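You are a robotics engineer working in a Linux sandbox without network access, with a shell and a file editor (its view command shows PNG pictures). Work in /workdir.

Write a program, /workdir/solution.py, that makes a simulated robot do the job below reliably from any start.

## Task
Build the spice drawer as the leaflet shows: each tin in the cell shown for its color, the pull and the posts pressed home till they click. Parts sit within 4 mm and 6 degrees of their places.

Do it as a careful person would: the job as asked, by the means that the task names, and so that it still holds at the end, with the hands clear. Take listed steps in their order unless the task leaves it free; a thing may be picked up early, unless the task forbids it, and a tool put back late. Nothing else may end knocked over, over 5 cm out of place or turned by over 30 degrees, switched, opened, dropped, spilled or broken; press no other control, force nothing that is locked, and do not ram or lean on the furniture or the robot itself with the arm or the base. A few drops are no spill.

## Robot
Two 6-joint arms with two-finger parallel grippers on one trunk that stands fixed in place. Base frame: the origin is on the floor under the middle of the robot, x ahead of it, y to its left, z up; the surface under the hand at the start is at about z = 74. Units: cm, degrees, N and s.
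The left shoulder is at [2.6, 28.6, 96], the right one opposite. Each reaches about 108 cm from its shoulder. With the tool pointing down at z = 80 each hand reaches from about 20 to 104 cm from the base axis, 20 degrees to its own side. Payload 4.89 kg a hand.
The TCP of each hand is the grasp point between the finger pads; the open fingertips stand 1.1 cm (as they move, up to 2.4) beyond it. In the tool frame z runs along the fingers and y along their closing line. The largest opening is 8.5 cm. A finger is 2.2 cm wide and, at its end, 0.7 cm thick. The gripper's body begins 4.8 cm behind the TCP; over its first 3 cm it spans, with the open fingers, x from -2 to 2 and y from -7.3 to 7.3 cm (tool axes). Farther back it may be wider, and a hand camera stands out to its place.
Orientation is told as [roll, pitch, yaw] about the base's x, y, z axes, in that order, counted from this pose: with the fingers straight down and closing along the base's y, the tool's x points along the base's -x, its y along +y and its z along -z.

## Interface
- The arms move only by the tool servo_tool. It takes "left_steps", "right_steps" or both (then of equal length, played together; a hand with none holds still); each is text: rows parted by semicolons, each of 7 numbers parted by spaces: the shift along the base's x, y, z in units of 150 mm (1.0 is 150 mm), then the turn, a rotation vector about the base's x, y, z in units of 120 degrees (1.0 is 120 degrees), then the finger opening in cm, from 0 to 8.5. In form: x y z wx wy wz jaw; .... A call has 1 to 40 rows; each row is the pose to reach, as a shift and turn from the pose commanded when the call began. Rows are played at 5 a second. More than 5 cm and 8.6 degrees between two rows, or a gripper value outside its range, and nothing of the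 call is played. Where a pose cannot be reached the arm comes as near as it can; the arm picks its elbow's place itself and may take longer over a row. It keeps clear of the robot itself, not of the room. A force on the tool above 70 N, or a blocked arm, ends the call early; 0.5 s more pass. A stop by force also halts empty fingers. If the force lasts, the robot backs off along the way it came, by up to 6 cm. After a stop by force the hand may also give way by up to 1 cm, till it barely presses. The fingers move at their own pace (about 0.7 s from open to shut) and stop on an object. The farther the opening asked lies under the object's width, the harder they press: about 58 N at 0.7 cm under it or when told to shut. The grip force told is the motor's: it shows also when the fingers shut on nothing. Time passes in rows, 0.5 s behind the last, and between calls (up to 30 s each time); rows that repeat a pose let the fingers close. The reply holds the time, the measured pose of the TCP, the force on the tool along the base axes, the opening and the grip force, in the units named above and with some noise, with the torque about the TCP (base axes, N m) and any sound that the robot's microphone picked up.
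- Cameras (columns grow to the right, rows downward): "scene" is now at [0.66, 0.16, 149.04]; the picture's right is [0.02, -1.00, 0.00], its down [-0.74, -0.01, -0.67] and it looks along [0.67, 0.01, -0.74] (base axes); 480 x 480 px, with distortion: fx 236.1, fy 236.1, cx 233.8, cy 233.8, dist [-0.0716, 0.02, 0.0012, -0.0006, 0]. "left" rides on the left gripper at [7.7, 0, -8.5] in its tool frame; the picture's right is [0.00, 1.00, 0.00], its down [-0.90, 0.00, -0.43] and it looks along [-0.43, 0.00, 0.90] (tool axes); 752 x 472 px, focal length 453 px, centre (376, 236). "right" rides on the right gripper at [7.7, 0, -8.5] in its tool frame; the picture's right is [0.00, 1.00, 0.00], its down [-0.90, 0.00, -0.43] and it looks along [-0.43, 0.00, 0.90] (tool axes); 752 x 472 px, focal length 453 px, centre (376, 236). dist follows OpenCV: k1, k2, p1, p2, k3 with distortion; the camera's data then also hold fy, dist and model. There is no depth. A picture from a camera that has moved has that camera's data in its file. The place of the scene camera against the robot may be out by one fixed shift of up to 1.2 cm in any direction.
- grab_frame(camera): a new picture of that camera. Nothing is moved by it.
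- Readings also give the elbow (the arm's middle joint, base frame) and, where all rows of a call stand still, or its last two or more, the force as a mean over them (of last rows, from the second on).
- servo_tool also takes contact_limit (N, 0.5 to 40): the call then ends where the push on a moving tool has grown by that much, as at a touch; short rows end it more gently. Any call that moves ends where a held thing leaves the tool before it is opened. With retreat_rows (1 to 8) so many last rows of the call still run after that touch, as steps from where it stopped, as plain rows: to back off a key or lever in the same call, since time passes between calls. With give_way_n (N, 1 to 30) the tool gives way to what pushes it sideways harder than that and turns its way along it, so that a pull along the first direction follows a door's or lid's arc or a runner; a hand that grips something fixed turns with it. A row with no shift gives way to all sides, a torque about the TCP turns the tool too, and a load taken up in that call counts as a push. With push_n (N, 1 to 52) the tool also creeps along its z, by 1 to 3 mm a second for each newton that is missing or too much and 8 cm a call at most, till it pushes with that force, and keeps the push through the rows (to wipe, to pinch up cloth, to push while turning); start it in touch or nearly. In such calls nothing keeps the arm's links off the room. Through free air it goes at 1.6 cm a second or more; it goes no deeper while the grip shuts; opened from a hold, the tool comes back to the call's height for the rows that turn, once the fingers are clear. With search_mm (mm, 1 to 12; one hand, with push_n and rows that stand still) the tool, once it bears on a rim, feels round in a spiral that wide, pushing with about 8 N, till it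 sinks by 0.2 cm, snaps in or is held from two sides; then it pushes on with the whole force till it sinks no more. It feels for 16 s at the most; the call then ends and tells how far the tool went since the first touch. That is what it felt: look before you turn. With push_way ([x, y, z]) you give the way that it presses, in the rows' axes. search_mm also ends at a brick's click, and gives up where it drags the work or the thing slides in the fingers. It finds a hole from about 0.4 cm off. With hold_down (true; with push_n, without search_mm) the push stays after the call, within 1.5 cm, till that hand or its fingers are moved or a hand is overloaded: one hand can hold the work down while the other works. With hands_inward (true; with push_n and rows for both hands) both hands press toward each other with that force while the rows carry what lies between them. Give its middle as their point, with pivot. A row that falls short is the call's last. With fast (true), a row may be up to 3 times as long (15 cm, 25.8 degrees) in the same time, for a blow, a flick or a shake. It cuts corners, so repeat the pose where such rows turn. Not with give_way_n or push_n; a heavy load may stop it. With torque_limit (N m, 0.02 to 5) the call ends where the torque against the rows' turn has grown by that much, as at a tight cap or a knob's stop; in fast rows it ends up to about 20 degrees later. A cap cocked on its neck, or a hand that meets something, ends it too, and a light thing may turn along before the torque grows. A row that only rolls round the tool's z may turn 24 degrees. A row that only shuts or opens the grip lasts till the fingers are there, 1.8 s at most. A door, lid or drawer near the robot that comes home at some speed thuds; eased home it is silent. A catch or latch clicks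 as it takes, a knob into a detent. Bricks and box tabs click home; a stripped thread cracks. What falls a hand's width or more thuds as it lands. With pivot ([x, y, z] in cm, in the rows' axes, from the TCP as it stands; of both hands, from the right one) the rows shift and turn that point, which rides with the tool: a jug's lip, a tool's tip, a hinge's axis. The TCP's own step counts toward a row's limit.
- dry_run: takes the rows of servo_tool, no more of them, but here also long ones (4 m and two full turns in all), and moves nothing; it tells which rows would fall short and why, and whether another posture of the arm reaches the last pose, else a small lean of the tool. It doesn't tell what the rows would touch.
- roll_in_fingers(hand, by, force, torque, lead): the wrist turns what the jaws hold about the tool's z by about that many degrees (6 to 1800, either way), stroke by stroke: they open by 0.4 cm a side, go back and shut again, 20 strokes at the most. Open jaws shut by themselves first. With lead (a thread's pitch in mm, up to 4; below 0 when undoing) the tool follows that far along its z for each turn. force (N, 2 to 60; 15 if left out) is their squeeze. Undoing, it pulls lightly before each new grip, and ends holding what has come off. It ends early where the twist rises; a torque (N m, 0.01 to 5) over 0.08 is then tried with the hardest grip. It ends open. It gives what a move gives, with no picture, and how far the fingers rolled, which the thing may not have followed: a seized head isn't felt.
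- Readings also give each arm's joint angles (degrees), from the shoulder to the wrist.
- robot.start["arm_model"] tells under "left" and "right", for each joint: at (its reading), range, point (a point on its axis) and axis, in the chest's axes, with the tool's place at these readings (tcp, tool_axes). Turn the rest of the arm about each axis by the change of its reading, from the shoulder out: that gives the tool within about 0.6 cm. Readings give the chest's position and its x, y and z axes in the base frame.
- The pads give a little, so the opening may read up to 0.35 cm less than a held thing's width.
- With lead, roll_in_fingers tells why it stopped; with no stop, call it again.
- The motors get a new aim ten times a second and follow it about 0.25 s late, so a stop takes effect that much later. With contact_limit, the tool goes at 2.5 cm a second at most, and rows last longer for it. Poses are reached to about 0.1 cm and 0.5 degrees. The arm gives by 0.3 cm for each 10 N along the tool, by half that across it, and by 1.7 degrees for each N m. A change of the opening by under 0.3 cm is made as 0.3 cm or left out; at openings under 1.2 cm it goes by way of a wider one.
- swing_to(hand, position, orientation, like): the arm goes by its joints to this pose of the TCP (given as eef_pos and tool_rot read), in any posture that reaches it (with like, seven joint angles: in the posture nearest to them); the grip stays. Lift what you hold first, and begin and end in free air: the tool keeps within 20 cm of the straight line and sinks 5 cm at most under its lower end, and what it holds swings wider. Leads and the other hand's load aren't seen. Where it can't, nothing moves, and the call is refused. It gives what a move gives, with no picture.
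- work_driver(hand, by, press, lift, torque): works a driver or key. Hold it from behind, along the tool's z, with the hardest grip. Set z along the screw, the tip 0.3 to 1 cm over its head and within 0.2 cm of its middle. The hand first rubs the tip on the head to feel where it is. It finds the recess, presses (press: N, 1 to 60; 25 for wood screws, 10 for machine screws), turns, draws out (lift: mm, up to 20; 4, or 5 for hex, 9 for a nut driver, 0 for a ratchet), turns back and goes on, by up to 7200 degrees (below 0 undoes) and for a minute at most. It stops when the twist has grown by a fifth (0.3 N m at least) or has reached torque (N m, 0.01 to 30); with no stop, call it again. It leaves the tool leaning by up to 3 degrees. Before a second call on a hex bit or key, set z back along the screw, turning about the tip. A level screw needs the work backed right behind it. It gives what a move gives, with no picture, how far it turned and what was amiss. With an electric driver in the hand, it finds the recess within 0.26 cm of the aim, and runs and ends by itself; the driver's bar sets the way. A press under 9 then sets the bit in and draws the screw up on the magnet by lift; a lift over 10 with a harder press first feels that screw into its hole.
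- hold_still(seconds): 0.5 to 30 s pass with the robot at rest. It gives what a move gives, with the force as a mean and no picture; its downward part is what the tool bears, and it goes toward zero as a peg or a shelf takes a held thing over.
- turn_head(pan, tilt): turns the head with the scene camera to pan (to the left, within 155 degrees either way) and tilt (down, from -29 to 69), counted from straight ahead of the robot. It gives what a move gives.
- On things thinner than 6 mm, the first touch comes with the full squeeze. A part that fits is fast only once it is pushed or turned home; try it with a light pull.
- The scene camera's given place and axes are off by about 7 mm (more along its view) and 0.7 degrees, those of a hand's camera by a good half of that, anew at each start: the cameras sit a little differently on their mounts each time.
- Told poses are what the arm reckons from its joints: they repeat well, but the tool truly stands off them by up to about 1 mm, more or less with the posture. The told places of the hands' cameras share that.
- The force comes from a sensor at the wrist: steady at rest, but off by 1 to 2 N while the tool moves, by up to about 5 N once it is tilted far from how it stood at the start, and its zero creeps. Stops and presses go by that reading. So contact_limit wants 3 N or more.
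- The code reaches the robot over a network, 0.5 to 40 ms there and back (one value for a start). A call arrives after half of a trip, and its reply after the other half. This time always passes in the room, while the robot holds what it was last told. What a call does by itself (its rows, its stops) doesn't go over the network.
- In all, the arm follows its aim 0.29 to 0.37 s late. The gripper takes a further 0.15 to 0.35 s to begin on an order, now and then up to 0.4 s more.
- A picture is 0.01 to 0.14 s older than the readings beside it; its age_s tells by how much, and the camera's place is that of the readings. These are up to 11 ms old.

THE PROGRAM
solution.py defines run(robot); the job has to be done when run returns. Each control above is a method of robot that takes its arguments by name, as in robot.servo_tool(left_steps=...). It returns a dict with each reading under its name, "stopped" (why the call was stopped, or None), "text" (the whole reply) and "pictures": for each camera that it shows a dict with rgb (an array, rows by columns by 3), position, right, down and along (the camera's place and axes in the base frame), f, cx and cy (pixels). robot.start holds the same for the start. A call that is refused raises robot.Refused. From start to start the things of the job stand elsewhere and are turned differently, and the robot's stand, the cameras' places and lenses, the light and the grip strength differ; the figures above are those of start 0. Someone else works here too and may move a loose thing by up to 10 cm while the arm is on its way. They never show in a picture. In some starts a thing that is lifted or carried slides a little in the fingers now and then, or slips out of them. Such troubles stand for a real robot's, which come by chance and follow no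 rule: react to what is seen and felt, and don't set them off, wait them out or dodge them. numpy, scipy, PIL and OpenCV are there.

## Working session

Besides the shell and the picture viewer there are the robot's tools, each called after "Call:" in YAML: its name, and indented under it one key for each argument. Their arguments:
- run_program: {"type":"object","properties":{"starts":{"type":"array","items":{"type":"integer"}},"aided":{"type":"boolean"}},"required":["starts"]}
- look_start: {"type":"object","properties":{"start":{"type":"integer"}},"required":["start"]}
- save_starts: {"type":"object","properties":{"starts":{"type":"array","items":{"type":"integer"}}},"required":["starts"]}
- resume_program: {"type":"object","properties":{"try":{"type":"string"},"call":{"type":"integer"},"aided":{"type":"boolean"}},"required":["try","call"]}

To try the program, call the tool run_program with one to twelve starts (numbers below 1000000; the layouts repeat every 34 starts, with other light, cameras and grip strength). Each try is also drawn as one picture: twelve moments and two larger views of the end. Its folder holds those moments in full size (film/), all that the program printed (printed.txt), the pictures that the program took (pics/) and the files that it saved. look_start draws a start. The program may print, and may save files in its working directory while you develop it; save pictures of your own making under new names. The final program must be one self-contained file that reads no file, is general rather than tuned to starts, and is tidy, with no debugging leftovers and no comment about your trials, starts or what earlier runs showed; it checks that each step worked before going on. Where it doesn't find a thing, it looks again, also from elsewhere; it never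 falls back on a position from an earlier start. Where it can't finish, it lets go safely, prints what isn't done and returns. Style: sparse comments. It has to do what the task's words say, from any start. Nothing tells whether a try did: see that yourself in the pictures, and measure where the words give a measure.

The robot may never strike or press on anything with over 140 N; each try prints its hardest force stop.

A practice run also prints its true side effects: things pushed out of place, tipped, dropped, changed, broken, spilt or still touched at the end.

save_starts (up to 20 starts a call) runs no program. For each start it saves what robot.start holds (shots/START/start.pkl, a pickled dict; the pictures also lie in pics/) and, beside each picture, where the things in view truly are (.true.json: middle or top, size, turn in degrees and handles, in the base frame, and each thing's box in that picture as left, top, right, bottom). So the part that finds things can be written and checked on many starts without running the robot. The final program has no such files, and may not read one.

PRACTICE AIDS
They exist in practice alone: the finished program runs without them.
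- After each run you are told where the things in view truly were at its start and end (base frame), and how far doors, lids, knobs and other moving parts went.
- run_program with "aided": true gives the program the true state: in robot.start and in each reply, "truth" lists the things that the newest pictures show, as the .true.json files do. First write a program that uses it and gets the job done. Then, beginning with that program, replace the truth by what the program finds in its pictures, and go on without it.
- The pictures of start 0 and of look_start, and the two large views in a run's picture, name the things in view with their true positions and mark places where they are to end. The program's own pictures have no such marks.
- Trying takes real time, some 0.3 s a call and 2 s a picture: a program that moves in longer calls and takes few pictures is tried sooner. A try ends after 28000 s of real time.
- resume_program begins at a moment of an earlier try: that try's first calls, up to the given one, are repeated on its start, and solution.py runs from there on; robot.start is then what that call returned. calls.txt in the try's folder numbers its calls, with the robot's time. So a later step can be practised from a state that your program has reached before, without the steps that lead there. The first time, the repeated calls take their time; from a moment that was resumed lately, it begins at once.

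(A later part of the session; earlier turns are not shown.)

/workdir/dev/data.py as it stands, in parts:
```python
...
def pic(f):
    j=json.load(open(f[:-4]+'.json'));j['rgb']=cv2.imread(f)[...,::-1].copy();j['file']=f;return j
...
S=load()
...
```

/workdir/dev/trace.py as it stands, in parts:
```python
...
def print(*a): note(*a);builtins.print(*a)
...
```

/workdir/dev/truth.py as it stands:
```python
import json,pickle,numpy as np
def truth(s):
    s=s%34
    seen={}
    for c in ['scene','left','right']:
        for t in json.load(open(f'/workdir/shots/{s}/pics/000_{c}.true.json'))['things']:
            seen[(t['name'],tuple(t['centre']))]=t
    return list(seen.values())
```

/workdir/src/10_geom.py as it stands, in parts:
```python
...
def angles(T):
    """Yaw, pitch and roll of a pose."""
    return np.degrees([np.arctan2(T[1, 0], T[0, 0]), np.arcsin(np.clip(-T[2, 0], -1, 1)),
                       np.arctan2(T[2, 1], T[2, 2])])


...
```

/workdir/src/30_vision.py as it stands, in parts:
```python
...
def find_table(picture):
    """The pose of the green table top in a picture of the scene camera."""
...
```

```bash
cd /workdir; cat src/30_vision.py; cat runs/027_start155/log.txt | cut -c1-200 | head -60
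```

```text
# ---------------------------------------------------------------- cameras

MOUNT = pose((7.69, 0, -8.47), 90, 0, -25.5)


def camera_pose(picture):
    u, _, v = np.linalg.svd(np.array([picture["right"], picture["down"], picture["along"]]).T)
    T = pose(picture["position"])
    T[:3, :3] = u @ v
    return T


def find_table(picture):
    """The pose of the green table top in a picture of the scene camera."""
    log = np.log(cv2.GaussianBlur(picture["rgb"].astype(np.float32), (0, 0), 1.0) + 6)
    green = log[..., 1] - 0.8 * log[..., 0] - 0.2 * log[..., 2]
    green = np.clip(green - np.median(green), -0.02, 0.12)
    grid = np.stack(np.broadcast_arrays(np.arange(20.0, 150)[:, None], np.arange(-110.0, 110), TABLE_Z), -1)
    k1, k2, p1, p2, k3 = picture["dist"]
    best = (-np.inf, None)
    for yaw in range(-80, 81):
        seen = apply(inv(camera_pose(picture)) @ pose(yaw=yaw), grid)
        x, y = np.moveaxis(seen[..., :2] / np.maximum(seen[..., 2:], 1), -1, 0)
        r2 = x * x + y * y
        gain = 1 + k1 * r2 + k2 * r2 ** 2 + k3 * r2 ** 3
        u = (x * gain + 2 * p1 * x * y + p2 * (r2 + 2 * x * x)) * picture["f"] + picture["cx"] - 0.5
        v = (y * gain + p1 * (r2 + 2 * y * y) + 2 * p2 * x * y) * picture["fy"] + picture["cy"] - 0.5
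        flat = cv2.remap(green, u.astype(np.float32), v.astype(np.float32), cv2.INTER_LINEAR)
        inner, top, outer = (cv2.boxFilter(flat, -1, (121 + d, 71 + d), normalize=False, borderType=cv2.BORDER_CONSTANT)
                             for d in (-12, 0, 12))
        score = 4.25 * top - 2 * inner - 2 * outer
        if score.max() > best[0]:
            best = score.max(), pose(yaw=yaw) @ pose(grid[np.unravel_index(score.argmax(), score.shape)])
    return best[1]


class Camera:
    """A hand's camera: the bias of its told pose against the tool's, and a correction (shift, turn, focal length in %)."""

    def __init__(self, start, name):
        model = start["arm_model"][name]
        hand = pose(np.add(start["chest position"], model["tcp"]))
        hand[:3, :3] = Rotation.from_matrix(np.transpose(model["tool_axes"])).as_matrix()
        self.name, self.error, self.tone = name, np.zeros(7), None
        told, eye = camera_pose(start["pictures"][name]), hand @ MOUNT
        self.bias_turn, self.bias_shift = eye[:3, :3] @ told[:3, :3].T, eye[:3, 3] - told[:3, 3]

    def hand(self, picture):
        eye = shifted(camera_pose(picture), self.bias_shift)
        eye[:3, :3] = self.bias_turn @ eye[:3, :3]
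        return eye @ inv(MOUNT)


def finger_blocks(jaw):
    tip, half = fingertip(jaw), jaw / 2
    return [block((-x, x), (s * (half + a), s * (half + b)), (tip - c, tip - d)) for s in (1, -1)
            for x, a, b, c, d in ((1.3, -0.1, 1.1, 2.0, -0.2), (1.3, -0.1, 1.8, 4.5, 0.8), (1.7, 0.0, 4.5, 7.5, 3.0))]


class View:
    """A picture of a hand's camera."""

    def __init__(self, picture, camera, jaw):
        self.camera, self.fingers = camera, finger_blocks(jaw)
        self.hand = camera.hand(picture)
        self.image = cv2.GaussianBlur(picture["rgb"].astype(np.float32), (0, 0), 0.8)
        self.told_focal, self.centre = picture["f"], np.array([picture["cx"], picture["cy"]]) - 0.5
        self.size = np.array(self.image.shape[1::-1])
        self.tone = camera.tone

    @property
    def eye(self):
        return self.hand @ MOUNT @ twist(self.camera.error)

    @property
    def focal(self):
        return self.told_focal * (1 + self.camera.error[6] / 100)

    def project(self, points):
        seen = apply(inv(self.eye), points)
        return seen[..., :2] / np.maximum(seen[..., 2:], 0.5) * self.focal + self.centre

    def at(self, pixels, image=None):
        grid = pixels.astype(np.float32).reshape(len(pixels), -1, 2)
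        values = cv2.remap(self.image if image is None else image, grid, None, cv2.INTER_LINEAR)
        return values.reshape(pixels.shape[:-1] + values.shape[2:])

    def mask(self):
        """1 where the fingers leave the picture free."""
        free = np.pad(np.ones(self.size[::-1] - 12, np.float32), 6)
        for solid in self.fingers:
            corners = solid[:3] + (solid[3:6] + 0.2) * list(itertools.product((1, -1), repeat=3))
            cv2.fillConvexPoly(free, cv2.convexHull(self.project(apply(self.hand, corners)).astype(np.int32)), 0)
        return free

    def shows(self, points, around=()):
        pixels = self.project(points)
        seen = np.all((pixels > 5) & (pixels < self.size - 6), axis=1)
        seen[seen] = ~Solids([(self.hand, self.fingers), *around]).hides(self.eye[:3, 3], points[seen])
        return seen


def pixel_moves(view, T, points, directions):
    """How far a part's points move along these picture directions with its pose and the camera's correction."""
    relative = inv(view.eye) @ T
    seen = apply(relative, points)
    radial = np.sum(directions * seen[:, :2], axis=1) / seen[:, 2]
    push = np.c_[directions, -radial] * view.focal / seen[:, 2:]
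    local = push @ relative[:3, :3]
    return np.c_[local, np.radians(np.cross(points, local)), -push, -np.radians(np.cross(seen, push)), radial * view.focal / 100]


class Edges:
    """A shape's visible edges in a view: how they move with its pose, and the contrast found across them."""

    def __init__(self, view, shape, T, around, reach=np.zeros(6)):
        edges = shape.outline(apply(inv(T), view.eye[:3, 3]))
        ends = view.project(apply(T, edges))
        keep = np.linalg.norm(ends[:, 1] - ends[:, 0], axis=1) > 2
        keep[keep] = view.shows(apply(T, edges[keep].mean(1)), [(T, shape.solids), *around])
        self.points, ends = edges[keep].mean(1), ends[keep]
        along = ends[:, 1] - ends[:, 0]
        normal = along[:, ::-1] * (-1, 1) / np.linalg.norm(along, axis=1, keepdims=True)
        self.moves = pixel_moves(view, T, self.points, normal)[:, :6]
        self.span = int(min(90, 7 + (np.abs(self.moves) @ reach).max(initial=0)))
        self.offsets = np.arange(-self.span, self.span + 0.1, 0.5)
        self.slope = self.strength = np.zeros((0, len(self.offsets)), np.float32)
        self.pixels = view.project(apply(T, self.points))
        if len(ends):
            spots = ends[:, None, 0] + along[:, None] * np.linspace(0.12, 0.88, 7)[:, None]
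            across = np.arange(-self.span - 1, self.span + 1.1, 0.5)[:, None]
            pixels = spots[:, :, None] + normal[:, None, None] * across
            colours = view.at(np.clip(pixels, 0, view.size - 1)).mean(1)
            self.slope = np.linalg.norm(colours[:, 4:] - colours[:, :-4], axis=2)
            sharp = np.maximum(self.slope - cv2.blur(self.slope, (17, 1)), 0)
            self.strength = sharp ** 2 / (sharp ** 2 + (1.5 + 0.03 * colours[:, 2:-2].mean(2)) ** 2)

    def peaks(self, within):
        """The offset of the nearest strong edge, and how much it counts."""
        slope = self.slope
        top = (slope[:, 1:-1] >= slope[:, :-2]) & (slope[:, 1:-1] > slope[:, 2:])
        worth = top * self.strength[:, 1:-1] * slope[:, 1:-1] ** 0.5 * np.exp(-(self.offsets[1:-1] / within) ** 2)
        rows, k = np.arange(len(slope)), worth.argmax(1) + 1
        a, b, c = slope[rows, k - 1], slope[rows, k], slope[rows, k + 1]
        offset = self.offsets[k] + 0.25 * np.clip((a - c) / np.minimum(a - 2 * b + c, -1e-6), -1, 1)
        return offset, self.strength[rows, k] * top[rows, k - 1] * (np.abs(offset) < 2 * within)

    def match(self):
        offset, weight = self.peaks(1.2)
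        return weight * np.exp(-(offset / 1.2) ** 2)


def best_shift(sets, reach, start):
    """The change of pose within reach that lays the most edges on contrast, by a beam search.

    The edges were taken with the change start already made.
    """
    span = max(e.span for e in sets)
    strength = np.concatenate([np.pad(e.strength, ((0, 0), (2 * (span - e.span) + 1,) * 2)) for e in sets])
    moves = np.concatenate([e.moves for e in sets])
    scaled = moves * reach
    weights = np.sum(scaled @ np.linalg.inv(scaled.T @ scaled + 10 * np.eye(6)) * scaled, axis=1)
    weights = np.clip(weights / max(weights.mean(), 1e-9), 0.5, 5)
    thin = slice(None, None, len(moves) // 500 + 1)
    strength, moves, weights = strength[thin], moves[thin], weights[thin]
    gain, half, cells = (weights @ moves ** 4 / weights.sum()) ** 0.25, reach.copy(), np.zeros((1, 6))
    while True:
        k = np.argmax(half * gain)
        done = half[k] * gain[k] < 0.5
        if not done:
            half[k] /= 2
            cells = np.r_[cells - half[k] * np.eye(6)[k], cells + half[k] * np.eye(6)[k]]
        if done or len(cells) > 2000:
            width = 2 * int(1.2 * np.linalg.norm(half * gain)) + 1
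            wide = cv2.blur(cv2.dilate(strength, np.ones((1, width), np.uint8)), (width, 1))
            wide[:, [0, -1]] = 0
            index = np.clip(2 * ((cells - start) @ moves.T + span) + 1.5, 0, wide.shape[1] - 1).astype(int)
            score = wide[np.arange(len(moves)), index] @ weights
            score *= 1 - 0.04 * np.sum((cells / np.maximum(reach, 1e-6)) ** 2, axis=1)
            cells = cells[np.argsort(-score)[:1000]]
        if done:
            return cells[0]


def solve(moves, offsets, weights, mean, spread, scale):
    """Robust least squares with a prior; gives the step and its covariance."""
    step, prior = np.zeros(len(mean)), 1 / np.maximum(spread, 1e-6) ** 2
    for width in (3 * scale, 2 * scale, scale, scale):
        w = weights / (1 + ((offsets - moves @ step) / width) ** 2) / 0.6 ** 2
        covariance = np.linalg.inv((moves.T * w) @ moves + np.diag(prior))
        step = covariance @ ((moves.T * w) @ offsets + prior * mean)
    return step, covariance


class Fit:
    """A shape's pose in some views, searched within reach (shifts and turns in its own frame) of a guess."""

    def __init__(self, shape, guess, views, reach, around=(), spread=None):
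        reach = np.array(reach, float)
        spread = reach if spread is None else np.array(spread, float)
        self.pose, self.quality, self.seen, self.doubt = guess, 0.0, 0, spread
        self.match, total = np.zeros(0), np.zeros(6)
        for _ in range(2):
            sets = [Edges(v, shape, guess @ twist(total), around, reach + np.abs(total)) for v in views]
            views = [v for v, e in zip(views, sets) if len(e.points)]
            if sum(len(e.points) for e in sets) < 6:
                return
            total = best_shift(sets, reach, total)
        for within in (2.5, 1.8, 1.4, 0):
            self.pose = guess @ twist(total)
            sets = [Edges(v, shape, self.pose, around) for v in views]
            if within:
                offsets, weights = np.concatenate([e.peaks(within) for e in sets], axis=1)
                step, covariance = solve(np.concatenate([e.moves for e in sets]), offsets, weights, -total, spread, within / 3)
                total = total + step
        self.match = np.concatenate([e.match() for e in sets])
        self.seen, self.quality = len(self.match), self.match.sum() / max(len(self.match), 1)
        self.doubt = np.sqrt(np.diag(covariance))


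def calibrate(camera, box, views, around):
    """Corrects the camera from views of the box out of several directions; gives the box's pose and the views used."""
    spread = np.array([3, 3, 0.012, 0.03, 0.03, 5, 0.4, 0.4, 0.8, 0.5, 0.5, 0.5, 0.6])
    level = box
    for reach in ((2.0, 2.0, 2.4, 0.8, 0.8, 3), (0.6, 0.6, 0.4, 0.2, 0.2, 1)):
        fits = [(v, Fit(BOX, box, [v], reach, around)) for v in views]
        found = [(v, Edges(v, BOX, f.pose, around)) for v, f in fits if f.seen > 100 and f.quality > 0.55]
        for _ in range(3 if found else 0):
            rows = []
            for view, edges in found:
                off = edges.pixels - view.project(apply(box, edges.points))
                for axis in np.eye(2):
                    moves = pixel_moves(view, box, edges.points, np.tile(axis, (len(off), 1)))
                    rows.append(np.c_[moves, off @ axis, np.full(len(off), 0.1)])
            rows = np.concatenate(rows)
            mean = -np.r_[untwist(inv(level) @ box), camera.error]
            step = solve(rows[:, :13], rows[:, 13], rows[:, 14], mean, spread, 2.0)[0]
            box, camera.error = box @ twist(step), camera.error + step[6:]
    return BOX.standing(box), [v for v, _ in found]


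# ---------------------------------------------------------------- finding things

# Mean and spread of log(R / G), log(B / G) and log(G), counted from the table's colour.
COLOURS = {"red": ((1.4, 0.0, -0.4), (0.4, 0.16, 0.8)), "yellow": ((0.48, -1.12, 0.65), (0.13, 0.3, 0.6)),
           "blue": ((-0.34, 0.68, 0.0), (0.18, 0.24, 0.8)), "green": ((-0.35, -0.55, 0.1), (0.16, 0.22, 0.8)),
           "metal": ((0.23, 0.08, 1.0), (0.09, 0.09, 0.7)), "black": ((0.17, 0.18, -1.7), (0.25, 0.25, 0.6)),
           "wood": ((0.34, -0.17, 0.75), (0.12, 0.12, 0.6)), "walnut": ((0.63, -0.22, -0.55), (0.15, 0.15, 0.7)),
           "cherry": ((0.57, -0.4, 0.0), (0.13, 0.15, 0.65)), "white": ((0.21, 0.06, 0.75), (0.08, 0.09, 0.6)),
           "gold": ((0.56, -1.2, -0.15), (0.14, 0.28, 0.7))}


def tones(rgb):
    log = np.log(rgb + 4)
    return np.stack([log[..., 0] - log[..., 1], log[..., 2] - log[..., 1], log[..., 1]], -1)


def table_tone(view, table):
    spots = apply(table, [(x, y, 0) for x in range(-33, 34, 2) for y in range(-58, 59, 2)])
    found = tones(view.at(view.project(spots[view.shows(spots)])[:, None])[:, 0])
    return np.median(found[found[:, 0] <= np.quantile(found[:, 0], 0.45)], axis=0)


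def likeness(view, colour, rgb):
    """How much these pixels of a view look like the colour, with the table's green as the measure of the light."""
    mean, spread = np.array(COLOURS[colour], np.float32)
    return np.exp(-0.25 * np.sum(((tones(rgb) - view.tone - mean) / spread) ** 2, axis=-1))


@lru_cache(maxsize=None)
def top_face(shape):
    """Points on a shape's top face and just beside it."""
    solids = Solids([(np.eye(4), shape.solids)])
    xs, ys = (np.linspace(-h - 0.9, h + 0.9, 2 * int(h / 0.3) + 7) for h in shape.high[:2])
    points = np.array([(x, y, -0.1 if shape is not FRONT else -0.35) for x in xs for y in ys])
    away = solids.distance(points)
    pick = np.random.default_rng(0).permutation
    return pick(points[away < -0.04])[:40], pick(points[(away > 0.55) & (away < 0.95)])[:50]


def scan(shape, views, area, half, count):
    """The likeliest poses of an upright shape within a rectangle, by the edges and the colour of its top."""
    cell, bins = 0.3, 12
    pad = int(np.linalg.norm(shape.high[:2]) / cell) + 8
    xs, ys = (np.arange(-pad - int(h / cell), pad + int(h / cell) + 1) * cell for h in half)
    plane = raised(area, TABLE_Z + shape.top - area[2, 3])
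    grid = apply(plane, np.stack(np.broadcast_arrays(xs[:, None], ys, 0), -1))
    edges, colour = np.zeros((bins, *grid.shape[:2]), np.float32), np.zeros(grid.shape[:2], np.float32)
    hull, weight = np.ones_like(colour), np.full_like(colour, 0.15)
    for view in views:
        pixels = view.project(grid)
        valid = view.at(pixels, view.mask()) > 0.99
        if not valid.any():
            continue
        flat = view.at(pixels, cv2.GaussianBlur(view.image, (0, 0), 1.0))
        like, flat = likeness(view, shape.colour, flat), np.log(flat + 12)
        dx, dy = cv2.Sobel(flat, -1, 0, 1, scale=0.125), cv2.Sobel(flat, -1, 1, 0, scale=0.125)
        xx, xy, yy = (dx * dx).sum(2), (dx * dy).sum(2), (dy * dy).sum(2)
        size = (xx + yy) / (xx + yy + 0.12 ** 2) * valid
        angle = 0.5 * np.arctan2(2 * xy, xx - yy)
        for k in range(bins):
            edges[k] += size * np.cos(angle - k * np.pi / bins) ** 8
        colour += like * valid
        hull = np.where(valid, np.minimum(hull, like), hull)
        weight += valid
    edges = np.array([cv2.GaussianBlur(e / weight, (0, 0), 0.6) for e in edges])
    colour, hull = colour / weight, hull * (weight > 1)
    rim = shape.edges[np.all(shape.edges[..., 2] > -0.35, axis=1) & (np.abs(np.diff(shape.edges[..., 2])[:, 0]) < 0.01)]
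    rim = rim[::len(rim) // 70 + 1]
    along = np.arctan2(*(rim[:, 1] - rim[:, 0]).T[1::-1])
    inside, beside = top_face(shape)

    def total(maps, points, turn):
        index = np.rint(apply(turn, points)[:, :2] / cell).astype(int) + pad
        return sum(m[i:i + len(xs) - 2 * pad, j:j + len(ys) - 2 * pad] for m, (i, j) in zip(maps, index)) / len(points)

    best, yaws = np.full((len(xs) - 2 * pad, len(ys) - 2 * pad), -np.inf, np.float32), 0
    for yaw in np.arange(0, 180 if shape.period else 1, 2.5):
        turn = pose(yaw=yaw)
        facing = np.rint((along + np.radians(yaw + 90)) / np.pi * bins).astype(int) % bins
        score = (1.5 * total((edges[k] for k in facing), rim.mean(1), turn) + total(itertools.repeat(colour), inside, turn)
                 - total(itertools.repeat(hull), beside, turn))
        best, yaws = np.maximum(best, score), np.where(score > best, yaw, yaws)
    i, j = np.nonzero(best == cv2.dilate(best, np.ones((11, 11), np.uint8)))
    order = np.argsort(-best[i, j])[:count]
    return [(plane @ pose((xs[a + pad], ys[b + pad], 0), yaws[a, b]), best[a, b]) for a, b in zip(i[order], j[order])]


def colour_share(colour, points, views, around):
    """How much these points look like the colour. The best view counts for half, since glare may spoil the others."""
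    seen = [(view, points[view.shows(points, around)]) for view in views]
    likes = [likeness(view, colour, view.at(view.project(spots)[:, None])[:, 0]) for view, spots in seen if len(spots)]
    best = max((like.sum() / (len(like) + 3) for like in likes), default=0)
    return (np.concatenate(likes + [np.zeros(3)]).mean() + best) / 2


def which_way(shape, T, views, around):
    """Of a pose and its reverse, the one that the shape's one-sided edges speak for, and how clearly."""
    middles = apply(shape.reverse, shape.edges.mean(1))
    poses, votes = (T, T @ shape.reverse), [0.0, 0.0]
    for (k, turned), view in itertools.product(enumerate(poses), views):
        edges = Edges(view, shape, turned, around)
        votes[k] += np.sum(edges.match()[cdist(edges.points, middles).min(1) > 0.12] - 0.35)
    return poses[np.argmax(votes)], abs(votes[0] - votes[1])


def pull_reversed(view, T):
    """Whether a close view of the pull's end shows its middle leg on the other side."""
    end = 4.5 * np.sign(apply(inv(T), view.eye[:3, 3])[0])
    spots = apply(T, [[(end, y, z) for z in np.linspace(-1.6, -0.8, 9)] for y in (-0.385, 0.385)])
    leg, other = tones(view.at(view.project(spots)).mean(1))[:, 1]
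    note("pull leg", round(other - leg, 2))  #dev
    return other < leg - 0.25


def find(shape, count, views, area, half, others, enough=0.7):
    """Up to count poses of a shape that lie apart from the other things and from each other."""
    around, found = [(t.pose, t.shape.solids) for t in others], []
    for guess, score in scan(shape, views, area, half, 2 * count + 4):
        fit = Fit(shape, guess, views, (0.8, 0.8, 0, 0, 0, 3 * bool(shape.period)), around)
        colour = colour_share(shape.colour, apply(fit.pose, top_face(shape)[0]), views, around)
        if fit.quality > 0.22 and colour > 0.12 and fit.quality + colour > enough:
            found.append((score + 1.5 * fit.quality + colour, fit.pose))
    poses = []
    for _, T in sorted(found, key=lambda f: -f[0]):
        footing = apply(T, top_face(shape)[0] * (1, 1, 0)) * (1, 1, 0) + (0, 0, TABLE_Z + 1.2)
        taken = [(t.pose, [t.shape.bounds]) for t in others]
        taken += [(P, [block((-x, x), (-y - 1, y + 1), (-shape.top, 0))]) for P in poses for x, y, _ in [shape.high]]
        if len(poses) < count and Solids(taken).distance(footing).min() > 0.2:
            poses.append(T)
    return poses


def find_leaflet(views, table, around):
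    guesses = [table @ pose((x, y, LEAFLET.top), yaw) for x in (6, 10, 14, 18) for y in range(-15, 16, 6) for yaw in (-5, 5)]
    fits = [Fit(LEAFLET, T, views, (2.5, 3.5, 0.2, 0, 0, 5), around) for T in guesses]
    best = max(fits, key=lambda f: f.quality * min(f.seen, 100))
    return best.pose if best.quality > 0.4 else None


def read_plan(view, leaflet):
    """The cell of each tin in the leaflet's view from above, or None if that isn't plain."""
    fit = Fit(PLAN, leaflet, [view], (0.6, 0.6, 0.2, 0, 0, 0))
    offsets = list(itertools.product((-1.3, 0, 1.3), repeat=2)) + list(itertools.product((-2.55, 2.55), repeat=2))
    spots = apply(fit.pose, [[on_sheet(10.52 + 0.274 * (x + u), 4.58 + 0.274 * (y + v)) for u, v in offsets] for x, y in CELLS])
    if fit.quality < 0.6 or not view.shows(spots[:, 4]).all():
        return None
    # Each cell's middle is compared with its own corners, since the light on the sheet is uneven.
    colours = view.at(view.project(spots))
    found = tones(colours[:, :9].mean(1)) - tones(colours[:, 9:].mean(1))
    red, blue, light = (found - np.median(found, axis=0)).T
    signs = {"red": red - np.abs(blue) / 2, "green": -red - np.maximum(blue, 0), "blue": blue, "yellow": light + (red - blue) / 2}
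    plan = {colour: CELLS[np.argmax(sign)] for colour, sign in signs.items() if np.ptp(np.sort(sign)[-2:]) > 0.15}
    return plan if len(set(plan.values())) == 4 else None
    ~1 t: 3.6 l [ 39.99  41.99 105.98] [ 0.  -0.  -0.1] e [0.02 0.1 ] F [ 0.2 -0.6  0.3] M [ 0.08  0.02 -0.02] w 8.52  
    ~2 t: 5.1 r [ 40.   -41.95 105.98] [ 0.1 -0.1 -0.1] e [0.05 0.17] F [ 0.  -0.5  0.5] M [ 0.06 -0.02  0.  ] w 8.52  
    ~3 t: 6.2 l [ 40.01  41.99 105.99] [ 0. -0.  0.] e [0.02 0.  ] F [ 0.1 -0.4  0.3] M [ 0.05  0.01 -0.01] w 8.52  
    ~4 t: 7.4 r [ 40.01 -41.96 105.98] [ 0.1 -0.1 -0.1] e [0.05 0.17] F [-0.1 -0.6  0.4] M [ 0.08 -0.04  0.01] w 8.52  
    ~5 t: 8.5 l [ 40.01  41.99 105.99] [ 0. -0.  0.] e [0.02 0.  ] F [-0.1 -0.5  0.1] M [ 0.06  0.   -0.02] w 8.52  
    ~6 t: 9.8 r [ 40.01 -42.12 105.98] [-0.3  0.2  0.1] e [0.12 0.37] F [ 0.3 -0.2  0.2] M [0.04 0.05 0.  ] w 8.52  
    ~7 t: 10.9 l [ 40.01  41.99 105.99] [ 0. -0.  0.] e [0.02 0.  ] F [ 0.4 -0.5  0.1] M [ 0.07  0.05 -0.01] w 8.52  
    ~8 t: 16.9 r [ 39.99 -41.97 105.97] [0.2 0.2 0.1] e [0.04 0.3 ] F [ 0.5 -0.5 -0.1] M [ 0.08  0.05 -0.01] w 8.52  
    ~9 t: 18.0 l [ 40.01  41.99 105.99] [ 0. -0.  0.] e [0.02 0.  ] F [ 0.  -0.5  0. ] M [ 0.07  0.   -0.01] w 8.52  
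    ~10 t: 19.9 r [ 24.6  -34.69 104.19] [-21.    9.6 -25. ] e [0.11 0.4 ] F [ 1.1 -0.9  0.3] M [ 0.15  0.11 -0.08] w 8.52  
    ~12 t: 22.1 r [ 47.05 -43.33 104.03] [-21.2  10.1 -24.9] e [0.08 0.26] F [ 0.6 -0.2  0.2] M [ 0.05  0.07 -0.02] w 8.52  
    ~14 t: 23.9 r [ 58.07 -30.8  107.23] [-20.8  20.   -0.2] e [0.08 0.33] F [-1.  -0.6 -0.7] M [ 0.1  -0.08 -0.06] w 8.52  
    ~16 t: 26.0 r [ 35.72 -22.3  107.19] [-20.9  20.   -0.1] e [0.05 0.16] F [ 0.3 -0.7 -0.9] M [ 0.13  0.09 -0.03] w 8.52  
    ~18 t: 33.7 r [ 54.99 -38.82  98.8 ] [-112.2    0.2    0.4] e [0.01 0.47] F [-0.4 -0.3  0.4] M [ 0.05 -0.04  0.01] w 8.52  
    ~20 t: 36.5 r [ 53.88 -38.12 102.83] [-41.8   9.9 -12.2] e [0.08 0.36] F [ 0.2 -0.6 -0.7] M [ 0.09  0.04 -0.04] w 8.52  
    ~22 t: 39.6 r [ 54.42 -42.59  95.48] [37.6 20.1  0. ] e [0.08 0.37] F [0.8 0.  0.6] M [ 0.03  0.1  -0.01] w 8.52  
    ~24 t: 42.4 r [ 52.52 -42.25  99.54] [108.2  20.    0.2] e [0.1  0.26] F [ 1.4 -0.2  0.4] M [ 0.05  0.19 -0.05] w 8.52  
calibrated right [ 0.51 -0.24  0.35 -0.11 -0.24 -0.23 -0.16] 6 [ 53.03 -43.32  80.2 ] [44.2  0.   0. ]
    ~26 t: 48.5 r [ 40.05 -42.   105.94] [ 0.  -0.1  0. ] e [0.08 0.1 ] F [ 0.8 -0.6 -0.3] M [0.09 0.12 0.  ] w 8.52  
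    ~27 t: 53.1 l [ 53.98 -35.4   97.87] [ -1.1  20.1 -24.8] e [0.1  0.22] F [-0.4 -0.8  0. ] M [ 0.12 -0.06 -0.03] w 8.52  
    ~29 t: 54.8 l [ 52.06 -36.16  93.82] [-21.2  -0.1 -25. ] e [0.03 0.12] F [ 0.  -0.9  0.2] M [ 0.13 -0.02  0.  ] w 8.52  
    ~31 t: 58.0 l [ 55.26 -32.06 100.47] [-101.1  -12.2   -0.1] e [0.06 0.22] F [-0.4 -0.7  0.1] M [ 0.1  -0.06  0.  ] w 8.52  
    ~33 t: 60.3 l [ 54.69 -37.06  98.41] [-141.1    0.2   11.8] e [0.04 0.29] F [ 0.4 -0.5  0.4] M [0.11 0.09 0.  ] w 8.52  
calibrated left [ 0.02 -0.09 -0.26 -0.29 -0.32 -0.23 -0.23] 4 [ 53.   -43.25  80.2 ] [44.24  0.    0.  ]
    ~35 t: 68.5 l [ 39.97  41.96 105.99] [ 0.  -0.   0.2] e [0.05 0.2 ] F [-0.1 -0.5  0.2] M [ 0.07 -0.03 -0.01] w 8.52  
    ~36 t: 69.8 r [ 40.06 -42.02 106.05] [ 0.1 -0.1  0. ] e [0.08 0.14] F [ 0.2 -0.5  0.3] M [0.07 0.04 0.02] w 8.52  
    ~37 t: 71.0 l [ 39.98  41.98 106.  ] [ 0.  -0.   0.2] e [0.03 0.2 ] F [-0.1 -0.5  0.3] M [ 0.05 -0.03 -0.01] w 8.52  
    ~38 t: 72.2 r [ 39.9  -42.03 106.03] [ 0.1 -0.1  0. ] e [0.11 0.14] F [ 0.5 -0.2  0.3] M [0.04 0.07 0.02] w 8.52  
    ~39 t: 73.3 l [ 40.05  42.03 105.99] [ 0.  -0.   0.2] e [0.06 0.2 ] F [-0.1 -0.6 -0.1] M [ 0.07 -0.04 -0.03] w 8.52  
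    ~40 t: 74.6 r [ 40.02 -41.99 105.93] [ 0.1 -0.1  0. ] e [0.07 0.14] F [ 0.  -0.6  0.4] M [0.09 0.02 0.01] w 8.52  
    ~41 t: 75.8 l [ 39.99  41.99 106.01] [ 0.  -0.1 -0.5] e [0.02 0.51] F [ 0.  -0.5 -0.3] M [ 0.09 -0.02 -0.01] w 8.52  
    ~42 t: 78.4 r [ 23.72 -45.82  96.55] [-46.4 -12.3 -38.2] e [0.04 0.57] F [ 2.  -1.1  0.9] M [ 0.21  0.17 -0.15] w 8.52  
    ~44 t: 80.7 r [ 33.44 -37.27 106.59] [-20.7  20.2 -11.8] e [0.07 0.36] F [ 0.  -1.2  0. ] M [ 0.18  0.01 -0.05] w 8.52  
    ~46 t: 82.3 r [ 46.05 -42.22 104.8 ] [-21.2   0.2 -12.1] e [0.04 0.3 ] F [ 0.3 -0.4  0.8] M [0.07 0.04 0.  ] w 8.52  
    ~48 t: 84.4 r [ 63.86 -25.56 107.23] [-21.   19.6   0.1] e [0.04 0.41] F [-0.2 -1.1 -0.4] M [ 0.16  0.   -0.05] w 8.52  
    ~50 t: 86.6 r [ 41.47 -17.02 107.19] [-21.   20.3   0. ] e [0.04 0.3 ] F [ 1.  -0.8 -0.4] M [ 0.14  0.16 -0.01] w 8.52  
    ~52 t: 93.5 r [ 40.04 -41.99 106.02] [-0.2  0.1  0. ] e [0.05 0.22] F [ 0.5 -0.1  0.4] M [0.02 0.1  0.01] w 8.52  
    ~53 t: 94.6 l [ 40.    41.97 106.01] [ 0.  -0.   0.2] e [0.03 0.2 ] F [-0.6 -0.3 -0.1] M [ 0.05 -0.09  0.  ] w 8.52  
    ~54 t: 95.9 r [ 39.98 -42.05 106.02] [0.3 0.1 0. ] e [0.06 0.32] F [0.2 0.  0.2] M [0.02 0.06 0.01] w 8.52  
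    ~55 t: 97.0 l [ 40.    41.97 106.01] [ 0.  -0.   0.2] e [0.03 0.2 ] F [-0.5 -0.5  0.2] M [ 0.07 -0.07 -0.01] w 8.52  
    ~56 t: 98.3 r [ 40.03 -41.98 106.02] [-0.2 -0.2  0.4] e [0.04 0.49] F [ 0.5 -0.1  0.9] M [0.01 0.08 0.  ] w 8.52  
    ~57 t: 99.5 l [ 40.08  42.05 106.02] [ 0.   0.3 -0.2] e [0.1  0.36] F [ 0.1 -0.1  0. ] M [ 0.01  0.01 -0.01] w 8.52  
    ~58 t: 102.0 r [ 23.71 -45.77  96.51] [-45.9 -12.  -38.3] e [0.04 0.3 ] F [ 1.6 -0.9  1.2] M [ 0.22  0.1  -0.11] w 8.52  
    ~60 t: 104.4 r [ 33.49 -37.33 106.61] [-21.2  20.1 -12.3] e [0.07 0.31] F [ 0.5 -1.2 -0.5] M [ 0.16  0.1  -0.06] w 8.52  
    ~62 t: 106.0 r [ 45.97 -42.23 104.8 ] [-20.8  -0.1 -11.8] e [0.09 0.3 ] F [ 0.8 -0.2  0.8] M [ 0.05  0.11 -0.01] w 8.52  
    ~64 t: 108.1 r [ 63.84 -25.54 107.18] [-21.1  20.   -0.3] e [0.07 0.28] F [-0.1 -1.2 -0.4] M [ 0.17  0.01 -0.05] w 8.52  
    ~66 t: 110.2 r [ 41.53 -16.98 107.26] [-20.9  19.9   0.3] e [0.07 0.3 ] F [ 0.3 -1.  -0.4] M [ 0.17  0.07 -0.03] w 8.52  
    ~68 t: 115.3 r [ 39.97 -41.98 106.  ] [ 0.1 -0.  -0.1] e [0.04 0.14] F [0.5 0.1 0.5] M [0.   0.09 0.01] w 8.52  
    ~69 t: 116.4 l [ 39.96  42.01 106.01] [ 0.  -0.2 -0.1] e [0.04 0.22] F [-0.3 -0.4  0.2] M [ 0.07 -0.07 -0.01] w 8.52  
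    ~70 t: 117.6 r [ 40.06 -42.01 106.01] [ 0.1 -0.  -0.1] e [0.06 0.14] F [0.1 0.2 0. ] M [-0.04  0.05  0.01] w 8.52  
    ~71 t: 118.7 l [ 39.96  42.01 106.01] [ 0.  -0.1 -0.1] e [0.04 0.14] F [-0.2 -0.2  0.3] M [ 0.03 -0.06 -0.01] w 8.52  
    ~72 t: 120.0 r [ 39.96 -42.03 105.99] [ 0.1 -0.  -0.1] e [0.05 0.14] F [ 0.2 -0.2  0. ] M [0.03 0.04 0.03] w 8.52  
    ~73 t: 121.2 l [ 39.96  42.01 105.91] [0.  0.2 0.2] e [0.1  0.28] F [-0.2 -0.2  0.4] M [ 0.05 -0.06 -0.01] w 8.52  
    ~74 t: 122.4 r [ 40.04 -41.98 106.03] [-0.3  0.1  0.4] e [0.05 0.51] F [ 0.6 -0.4  0.8] M [0.06 0.1  0.01] w 8.52  
    ~75 t: 123.5 l [ 40.02  41.93 106.01] [ 0.  -0.2 -0.1] e [0.07 0.22] F [ 0.2 -0.4  0.3] M [ 0.06  0.04 -0.01] w 8.52  
    ~76 t: 125.5 r [ 18.82 -40.   104.04] [-21.    9.8 -24.9] e [0.06 0.22] F [ 1.5 -0.4  0.5] M [ 0.11  0.16 -0.07] w 8.52  
    ~78 t: 127.7 r [ 42.69 -43.   100.65] [-21.   10.3 -38.3] e [0.04 0.42] F [ 0.8 -1.3  0.6] M [ 0.2   0.05 -0.08] w 8.52  
    ~80 t: 129.6 r [ 52.3  -36.17 107.22] [-21.1  20.   -0.1] e [0.03 0.11] F [ 0.2 -1.1 -0.4] M [ 0.17  0.06 -0.05] w 8.52  
    ~82 t: 131.8 r [ 29.94 -27.56 107.22] [-21.1  20.   -0.1] e [0.02 0.11] F [ 0.6 -1.2 -0.9] M [ 0.19  0.13 -0.03] w 8.52  
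    ~84 t: 157.7 r [ 39.96 -41.99 106.02] [ 0.  -0.2  0.1] e [0.05 0.22] F [ 0.2 -0.6  0.5] M [0.09 0.03 0.02] w 8.52  
```

```bash
cd /workdir; cat src/10_geom.py src/20_parts.py; cat dev/pics.py; cat dev/trace.py dev/tb.py
```

```text
"""Builds the spice drawer: dividers, front, pull, tins, posts and rails, in the leaflet's order.

Units are cm, degrees and N. Poses are 4 x 4 matrices in the base frame. A part's frame lies in the
middle of its top face, with x along its length.
"""
import contextlib
import copy
import itertools
from functools import lru_cache

import cv2
import numpy as np
from scipy.optimize import linear_sum_assignment
from scipy.sparse.csgraph import dijkstra
from scipy.spatial.distance import cdist
from scipy.spatial.transform import Rotation

TABLE_Z = 74.0
DOWN = np.diag([-1.0, 1.0, -1.0, 1.0])


class Trouble(Exception):
    """A step did not work."""


def pose(p=(0, 0, 0), yaw=0.0, pitch=0.0, roll=0.0):
    a, b, c = np.radians([yaw, pitch, roll])
    ca, sa, cb, sb, cc, sc = np.cos(a), np.sin(a), np.cos(b), np.sin(b), np.cos(c), np.sin(c)
    return np.array([[ca * cb, ca * sb * sc - sa * cc, ca * sb * cc + sa * sc, p[0]],
                     [sa * cb, sa * sb * sc + ca * cc, sa * sb * cc - ca * sc, p[1]],
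                     [-sb, cb * sc, cb * cc, p[2]],
                     [0, 0, 0, 1.0]])


def angles(T):
    """Yaw, pitch and roll of a pose."""
    return np.degrees([np.arctan2(T[1, 0], T[0, 0]), np.arcsin(np.clip(-T[2, 0], -1, 1)),
                       np.arctan2(T[2, 1], T[2, 2])])


def tool(p, yaw=0.0, pitch=0.0, roll=0.0):
    return pose(p, yaw, pitch, roll) @ DOWN


def inv(T):
    out = np.eye(4)
    out[:3, :3] = T[:3, :3].T
    out[:3, 3] = -T[:3, 3] @ T[:3, :3]
    return out


def apply(T, points):
    return np.asarray(points) @ T[:3, :3].T + T[:3, 3]


def shifted(T, by):
    out = T.copy()
    out[:3, 3] += by
    return out


def raised(T, height):
    return shifted(T, (0, 0, height))


def backed(T, by):
    """A tool pose moved as nearly upward as the plane of the pads allows."""
    way = np.array([0, 0, 1]) - T[2, 1] * T[:3, 1]
    return shifted(T, by * way / np.linalg.norm(way))


def twist(v):
    """The pose for a shift v[:3] and a rotation vector v[3:6]."""
    out = np.eye(4)
    out[:3, :3] = cv2.Rodrigues(np.radians(np.asarray(v[3:6], float)))[0]
    out[:3, 3] = v[:3]
    return out


def untwist(T):
    return np.r_[T[:3, 3], np.degrees(cv2.Rodrigues(T[:3, :3])[0][:, 0])]


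def blend(A, B, k):
    return B if k == 1 else A @ twist(k * untwist(inv(A) @ B))


def gap(A, B):
    """Distance and angle between two poses."""
    cosine = (np.sum(A[:3, :3] * B[:3, :3]) - 1) / 2
    return np.linalg.norm(A[:3, 3] - B[:3, 3]), np.degrees(np.arccos(np.clip(cosine, -1, 1)))


def resampled(points, step):
    """Evenly spaced points along a line through the given ones."""
    along = np.r_[0, np.cumsum(np.linalg.norm(np.diff(points, axis=0), axis=1))]
    places = np.linspace(0, along[-1], int(along[-1] / step) + 3)
    return np.transpose([np.interp(places, along, values) for values in points.T])


def wrap(angle, period=360.0):
    return (angle + period / 2) % period - period / 2


def block(x, y, z):
    """A solid from its three ranges: middle, half sizes and whether it is round."""
    ranges = np.sort(np.array([x, y, z], float))
    return np.r_[ranges.mean(1), np.ptp(ranges, axis=1) / 2, 0]


def rod(radius, z, at=(0, 0)):
    return np.r_[at, np.mean(z), radius, radius, abs(z[1] - z[0]) / 2, 1]


class Solids:
    """Blocks and upright rods, each set with its own pose."""

    def __init__(self, placed):
        rows = np.array([s for _, solids in placed for s in solids]).reshape(-1, 7)
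        self.frames = np.array([F for T, solids in placed for F in [inv(T)] * len(solids)]).reshape(-1, 4, 4)
        self.frames[:, :3, 3] -= rows[:, :3]
        self.half, self.round = rows[:, 3:6], rows[:, 6] > 0

    def local(self, points):
        return points @ self.frames[:, :3, :3].transpose(0, 2, 1) + self.frames[:, None, :3, 3]

    def distance(self, points):
        q = np.abs(self.local(points))
        q[self.round, :, 0] = np.hypot(q[self.round, :, 0], q[self.round, :, 1])
        q[self.round, :, 1] = 0
        q -= self.half[:, None]
        x, y, z = q[..., 0], q[..., 1], q[..., 2]
        outside = np.sqrt(np.maximum(x, 0) ** 2 + np.maximum(y, 0) ** 2 + np.maximum(z, 0) ** 2)
        return (outside + np.minimum(np.maximum(np.maximum(x, y), z), 0)).min(0, initial=np.inf)

    def from_above(self, points):
        """How far the points lie beside each upright solid, and the height of its top."""
        q, half = np.abs(self.local(points))[..., :2], self.half[:, None, :2]
        beside = np.where(self.round[:, None], np.linalg.norm(q, axis=2) - half[..., 0], (q - half).max(2))
        return beside, self.half[:, 2:] - self.frames[:, 2, 3:]

    def hides(self, eye, points, shrink=0.03):
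        """Which of the points can't be seen from the eye."""
        origin = self.local(eye[None])
        ray = self.local(points) - origin
        ray[np.abs(ray) < 1e-9] = 1e-9
        half = self.half[:, None] - shrink
        ends = np.stack([(-half - origin) / ray, (half - origin) / ray])
        enter, leave = ends.min(0), ends.max(0)
        o, r = origin[self.round, :, :2], ray[self.round, :, :2]
        a, b, c = (r * r).sum(2), (o * r).sum(2), (o * o).sum(2) - half[self.round, :, 0] ** 2
        root = np.sqrt(np.maximum(b * b - a * c, 0))
        enter[self.round, :, 0], leave[self.round, :, 0] = (-b - root) / a, (-b + root) / a
        return (np.maximum(enter.max(2), 0) < np.minimum(leave.min(2), 1)).any(0)
# ---------------------------------------------------------------- shapes of the parts

def loop(points):
    return list(zip(points, points[1:] + points[:1]))


def rectangle(x, y, z=0.0):
    return loop([(x[0], y[0], z), (x[1], y[0], z), (x[1], y[1], z), (x[0], y[1], z)])


def ring(radius, z=0.0, at=(0, 0)):
    n = int(8 + 6 * radius)
    turns, radius = np.arange(n) * 2 * np.pi / n, radius / np.cos(np.pi / n) ** 0.75
    return loop([(at[0] + radius * np.cos(a), at[1] + radius * np.sin(a), z) for a in turns])


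def plate(outline, half, swap=False):
    """The edges of an outline (x, z) drawn out along y, or along x with swap."""
    faces = [[(s * half, u, z) if swap else (u, s * half, z) for u, z in outline] for s in (1, -1)]
    return loop(faces[0]) + loop(faces[1]) + list(zip(*faces))


def notches(places, z, depth):
    way = np.sign(depth)
    cut = [(0.55, 0), (0.35, 0.4 * way), (0.35, depth)]
    return [(x + s * u, z + v) for x in places for s in (-1, 1) for u, v in cut[::-s]]


class Shape:
    """Solids to keep clear of and edges to look for; top is the top's height over the table at the start."""

    def __init__(self, name, top, solids, edges, colour, period=180):
        self.name, self.top, self.solids, self.colour, self.period = name, top, solids, colour, period
        pieces = []
        for a, b in np.array(edges, float):
            steps = np.linspace(a, b, int(np.linalg.norm(b - a) / 0.9) + 2)
            pieces += zip(steps, steps[1:])
        self.edges = np.array(pieces)
        rows = np.array(solids)
        self.low, self.high = (rows[:, :3] - rows[:, 3:6]).min(0), (rows[:, :3] + rows[:, 3:6]).max(0)
        self.bounds = block(*zip(self.low, self.high)) if period else rod(self.high[0], (self.low[2], 0))
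        self.middle, size = (self.low + self.high) / 2, self.high - self.low
        self.reverse = pose(yaw=180) if period == 360 else pose((0, 0, self.low[2]), roll=180)
        self.lever = np.hypot(np.roll(size, 1), np.roll(size, 2)) / 2

    def standing(self, T):
        return pose((*T[:2, 3], TABLE_Z + self.top), angles(T)[0])

    def outline(self, eye):
        """The edges with the sides of the rods, as seen from a point in the part's frame."""
        out = [self.edges]
        for x, y, z, radius, _, half, is_rod in self.solids:
            away = np.hypot(eye[0] - x, eye[1] - y)
            if is_rod and away > 1.2 * radius:
                for a in np.arctan2(eye[1] - y, eye[0] - x) + np.array([1, -1]) * np.arccos(radius / away):
                    steps = np.linspace((0, 0, -half), (0, 0, half), int(2 * half / 0.6) + 2)
                    steps += (x + radius * np.cos(a), y + radius * np.sin(a), z)
                    out.append(np.stack([steps[:-1], steps[1:]], 1))
        return np.concatenate(out)


COLUMNS, ROWS = (-6.6, 0.0, 6.6), (-3.3, 3.3)
HOLES = [(x, y) for y in (-10.4, 10.4) for x in (-11.0, 11.0)]


def box_shape():
    def wall(half, across, places):
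        slots = [(p + s * 0.34, across + d) for p in places for s, d in ((-1, 0), (-1, 0.5), (1, 0.5), (1, 0))]
        return [(-half, across)] + slots

    side, end = wall(12.9, 9.6, COLUMNS), wall(9.6, 12.9, ROWS)
    inner = side + [(v, -u) for u, v in end]
    inner += [(-x, -y) for x, y in inner]
    edges = rectangle((-14.5, 14.5), (-11.2, 11.2)) + loop([(x, y, 0) for x, y in inner])
    edges += [((x, y, 0), (x, y, -3.5)) for x, y in inner if (abs(x) == 12.9) != (abs(y) == 9.6)]
    solids = [block((-14.5, 14.5), (-11.5, 11.5), (-6.2, -5.4))]
    for s in (1, -1):
        solids += [block((-14.5, 14.5), (9.6 * s, 11.2 * s), (-6.2, 0)), block((12.9 * s, 14.5 * s), (-11.2, 11.2), (-6.2, 0)),
                   block((-15.5, -15.0), (6.2 * s, 7.8 * s), (-4.9, -0.9))]
        edges += rectangle((-15.5, -15.0), (6.2 * s, 7.8 * s), -0.9)
    for hole in HOLES:
        edges += ring(0.43, 0, hole)
    return Shape("box", 6.2, solids, edges, "wood", 360)


def divider_shape(name, half, colour, above=(), below=()):
    outline = ([(-half, -5.0), (-half, 0)] + notches(above, 0, -2.7) + [(half, 0), (half, -5.0), (half - 0.2, -5.4)]
               + notches(below, -5.4, 2.7)[::-1] + [(0.2 - half, -5.4)])
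    solids = []
    for places, z in ((above, (-2.7, 0)), (below, (-5.4, -2.7))):
        ends = [-half] + [x + s * 0.45 for x in places for s in (-1, 1)] + [half]
        solids += [block(ends[k:k + 2], (-0.3, 0.3), z) for k in range(0, len(ends), 2)]
    return Shape(name, 6.0, solids + [block((-half, half), (-0.3, 0.3), (-2.8, -2.6))], plate(outline, 0.3), colour)


def front_shape():
    outline = [(-12.5, -12), (-12.5, 0), (-4.6, 0), (-4.6, -0.3), (4.6, -0.3), (4.6, 0), (12.5, 0), (12.5, -12)]
    slots = [((x + u, 0.9, -11.5), (x + u, 0.9, -6.6)) for x in (-7, 7) for u in (-0.375, 0.375)]
    solids = [block((-12.5, 12.5), (-0.9, 0.9), (-12, -0.3))]
    solids += [block((4.6 * s, 12.5 * s), (-0.9, 0.9), (-0.5, 0)) for s in (1, -1)]
    return Shape("front", 12.6, solids, plate(outline, 0.9) + slots, "white", 360)


def pull_shape():
    legs = [(-1.9, -1.65, -1.0), (-0.51, -0.26, -1.85), (1.65, 1.9, -1.85)]
    outline = [p for a, b, z in legs for p in ((a, -0.25), (a, z), (b, z), (b, -0.25))][1:-1] + [(1.9, 0), (-1.9, 0)]
    solids = [block((-4.5, 4.5), (-1.9, 1.9), (-0.25, 0))] + [block((-4.5, 4.5), (a, b), (z, 0)) for a, b, z in legs]
    return Shape("pull", 1.85, solids, plate(outline, 4.5, swap=True), "gold", 360)


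TABLE = Shape("table", 0, [block((-35, 35), (-60, 60), (-4, 0))], rectangle((-35, 35), (-60, 60)), None)
BOX, FRONT, PULL = box_shape(), front_shape(), pull_shape()
LONG = divider_shape("long divider", 13.35, "walnut", above=COLUMNS)
SHORT = divider_shape("short divider", 10.05, "cherry", below=ROWS)
TINS = {colour: Shape(colour + " tin", 7.8, [rod(2.8, (-7.8, 0))], ring(2.8) + ring(2.8, -1.2) + ring(2.55, -7.8), colour, 0)
        for colour in ("blue", "yellow", "green", "red")}
POST = Shape("post", 7.2, [rod(0.3, (-1.2, 0)), rod(0.7, (-4.8, -1.2)), rod(0.39, (-6.0, -4.8))],
             ring(0.18) + ring(0.7, -1.2) + ring(0.7, -4.8), "black", 0)
POST_RACK = Shape("post rack", 2.4, [block((-8, 8), (-2.4, 2.4), (-2.4, 0))], rectangle((-8, 8), (-2.4, 2.4)), "wood")
RAIL = Shape("rail", 2.6, [block((-12.5, 12.5), (-0.7, 0.7), (-1, 0))],
             plate([(-12.5, -1), (-12.5, 0), (12.5, 0), (12.5, -1)], 0.7) + ring(0.35, 0, (11, 0)) + ring(0.35, 0, (-11, 0)),
             "metal")


def rest_shape(shape, x, y, height):
    """The rest that a part stands in, in the part's frame: a thin base with a comb across each end."""
    floor = -shape.top
    return [block((-x, x), (-y, y), (floor, floor + 0.6))] + [block((s * (x - 1.9), s * x), (-y, y), (floor, floor + height))
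                                                              for s in (1, -1)]


RESTS = {LONG: rest_shape(LONG, 9.7, 2.2, 2.4), SHORT: rest_shape(SHORT, 7.5, 2.2, 2.4),
         FRONT: rest_shape(FRONT, 10, 2.9, 2.6), RAIL: rest_shape(RAIL, 7.7, 2.0, 2.0)}


def on_sheet(u, v):
    """A point of the leaflet, which leans back by 30 degrees, from the middle of its lower edge."""
    return v * 0.5, -u, v * 0.866


def sheet_shape(*outlines):
    edges = [edge for points in outlines for edge in loop([on_sheet(*p) for p in points])]
    return Shape("leaflet", 0.5, [block((5, 6), (0, 1), (0, 1))], edges, "white")


PLAN_OUTLINE = [(14.5, 1.45), (14.5, 7.7), (6.5, 7.7), (6.5, 8.0), (6.05, 8.0), (6.05, 5.8), (5.6, 5.8), (5.6, 3.35),
                (6.05, 3.35), (6.05, 1.15), (6.5, 1.15), (6.5, 1.45)]
PLAN, LEAFLET = sheet_shape(PLAN_OUTLINE), sheet_shape(PLAN_OUTLINE, [(-21.07, 0), (21.07, 0), (21.07, 29.7), (-21.07, 29.7)])
CELLS = [(x, y) for x in (-9.9, -3.3, 3.3, 9.9) for y in (-6.6, 0.0, 6.6)]
from data import *
d='/workdir/runs/'+sys.argv[1];V=runviews(d);ns=list(map(int,sys.argv[3:]));cols=int(sys.argv[2])
ims=[]
for n in ns:
    k=min(x for x in V if x>=n);im=pic(V[k].file)['rgb'][::-1,::-1,::-1].astype(float)
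    im=(255*np.clip(im/np.quantile(im,.995),0,1)**0.65).astype(np.uint8).copy();cv2.putText(im,str(k),(5,20),0,.7,(0,255,255),2);ims.append(im)
while len(ims)%cols: ims.append(ims[0]*0)
cv2.imwrite('/workdir/tmp/v.png',np.vstack([np.hstack(ims[i:i+cols]) for i in range(0,len(ims),cols)]))
import builtins,time,traceback,pickle
np.set_printoptions(precision=2, suppress=True, linewidth=250)
_log=open('log.txt','w');_n=[0];_views=[];_m={}
def note(*a): builtins.print(*a,file=_log,flush=True)
def print(*a): note(*a);builtins.print(*a)
def note_view(v):
    v.number='#%d'%(_n[0]+1);_n[0]+=1;_views.append((_n[0],v.camera.name,v.camera.error.copy(),v.fingers,v.tone));_m[v.camera.name]=(v.camera.bias_turn,v.camera.bias_shift);pickle.dump(_m,open('mounts.pkl','wb'));pickle.dump(_views,open('views.pkl','wb'))
def trace(arm, T, options):
    _n[0]+=1
    extra = [l for l in arm.text.split('\n') if not l.startswith(('t:', 'left_', 'right_', 'chest', 'head', 'left joints', 'right joints'))]
    t=[l for l in arm.text.split('\n') if l.startswith('t:')]
    note('    ~%d'%_n[0],t[0] if t else '', arm.name[0], arm.now[:3, 3], angles(arm.now @ DOWN).round(1), 'e',np.round(gap(arm.now,T),2), 'F', arm.force, 'M', arm.torque, 'w', arm.width, options or '', ' | '.join(extra).replace("the force on the tool changed by as much as was asked; the commanded pose now lies on the row's line, as far along as the tool got",'touch'))
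_run = run
def run(robot):
    try: _run(robot)
    except Exception:
        note(traceback.format_exc()); raise
_dumps = []
def _state(job):
    return dict(table=job.table, leaflet=job.leaflet, plan=job.plan, things=[(t.shape.name, t.pose, t.home, t.at_home, t.seat) for t in job.things],
                arms=[a.now for a in job.arms], busy=job.busy and job.busy.name, survey=[v.number for v in job.views], n=_n[0])
def _dump(kind, job, **k):
    _dumps.append(dict(kind=kind, **_state(job), **k)); pickle.dump(_dumps, open('states.pkl', 'wb'))
_choose, _hunt = Job.choose, Job.hunt
def choose(self, shape, seat):
    _dump('choose', self, shape=shape.name, seat=seat); return _choose(self, shape, seat)
def hunt(self, part):
    _dump('hunt', self, part=self.things.index(part)); return _hunt(self, part)
Job.choose, Job.hunt = choose, hunt
```

```bash
cd /workdir/dev; cat > t_155.py <<'E'
from data import *
d='/workdir/runs/027_start155'
p=pic(d+'/pics/000_scene.png')
T=S.find_table(p);print(T[:3,3],S.angles(T))
for n in (19,):
    p=pic(f'/workdir/shots/{n}/pics/000_scene.png');T=S.find_table(p);print(T[:3,3],S.angles(T))
im=cv2.imread(d+'/pics/000_scene.png');im2=cv2.imread('/workdir/shots/19/pics/000_scene.png')
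cv2.imwrite('/workdir/tmp/v.png',cv2.resize(np.hstack([im,im2]),None,fx=1.5,fy=1.5))
E
python3 t_155.py; ls /workdir/shots | tr '\n' ' '
```

```text
[ 33.429 -66.389  74.   ] [-21.  -0.   0.]
[ 66.934 -54.917  74.   ] [-46.  -0.   0.]
0 1 10 11 12 13 14 15 16 17 18 19 2 20 21 22 23 24 25 26 27 28 29 3 30 31 32 33 4 5 6 7 8 9 
```

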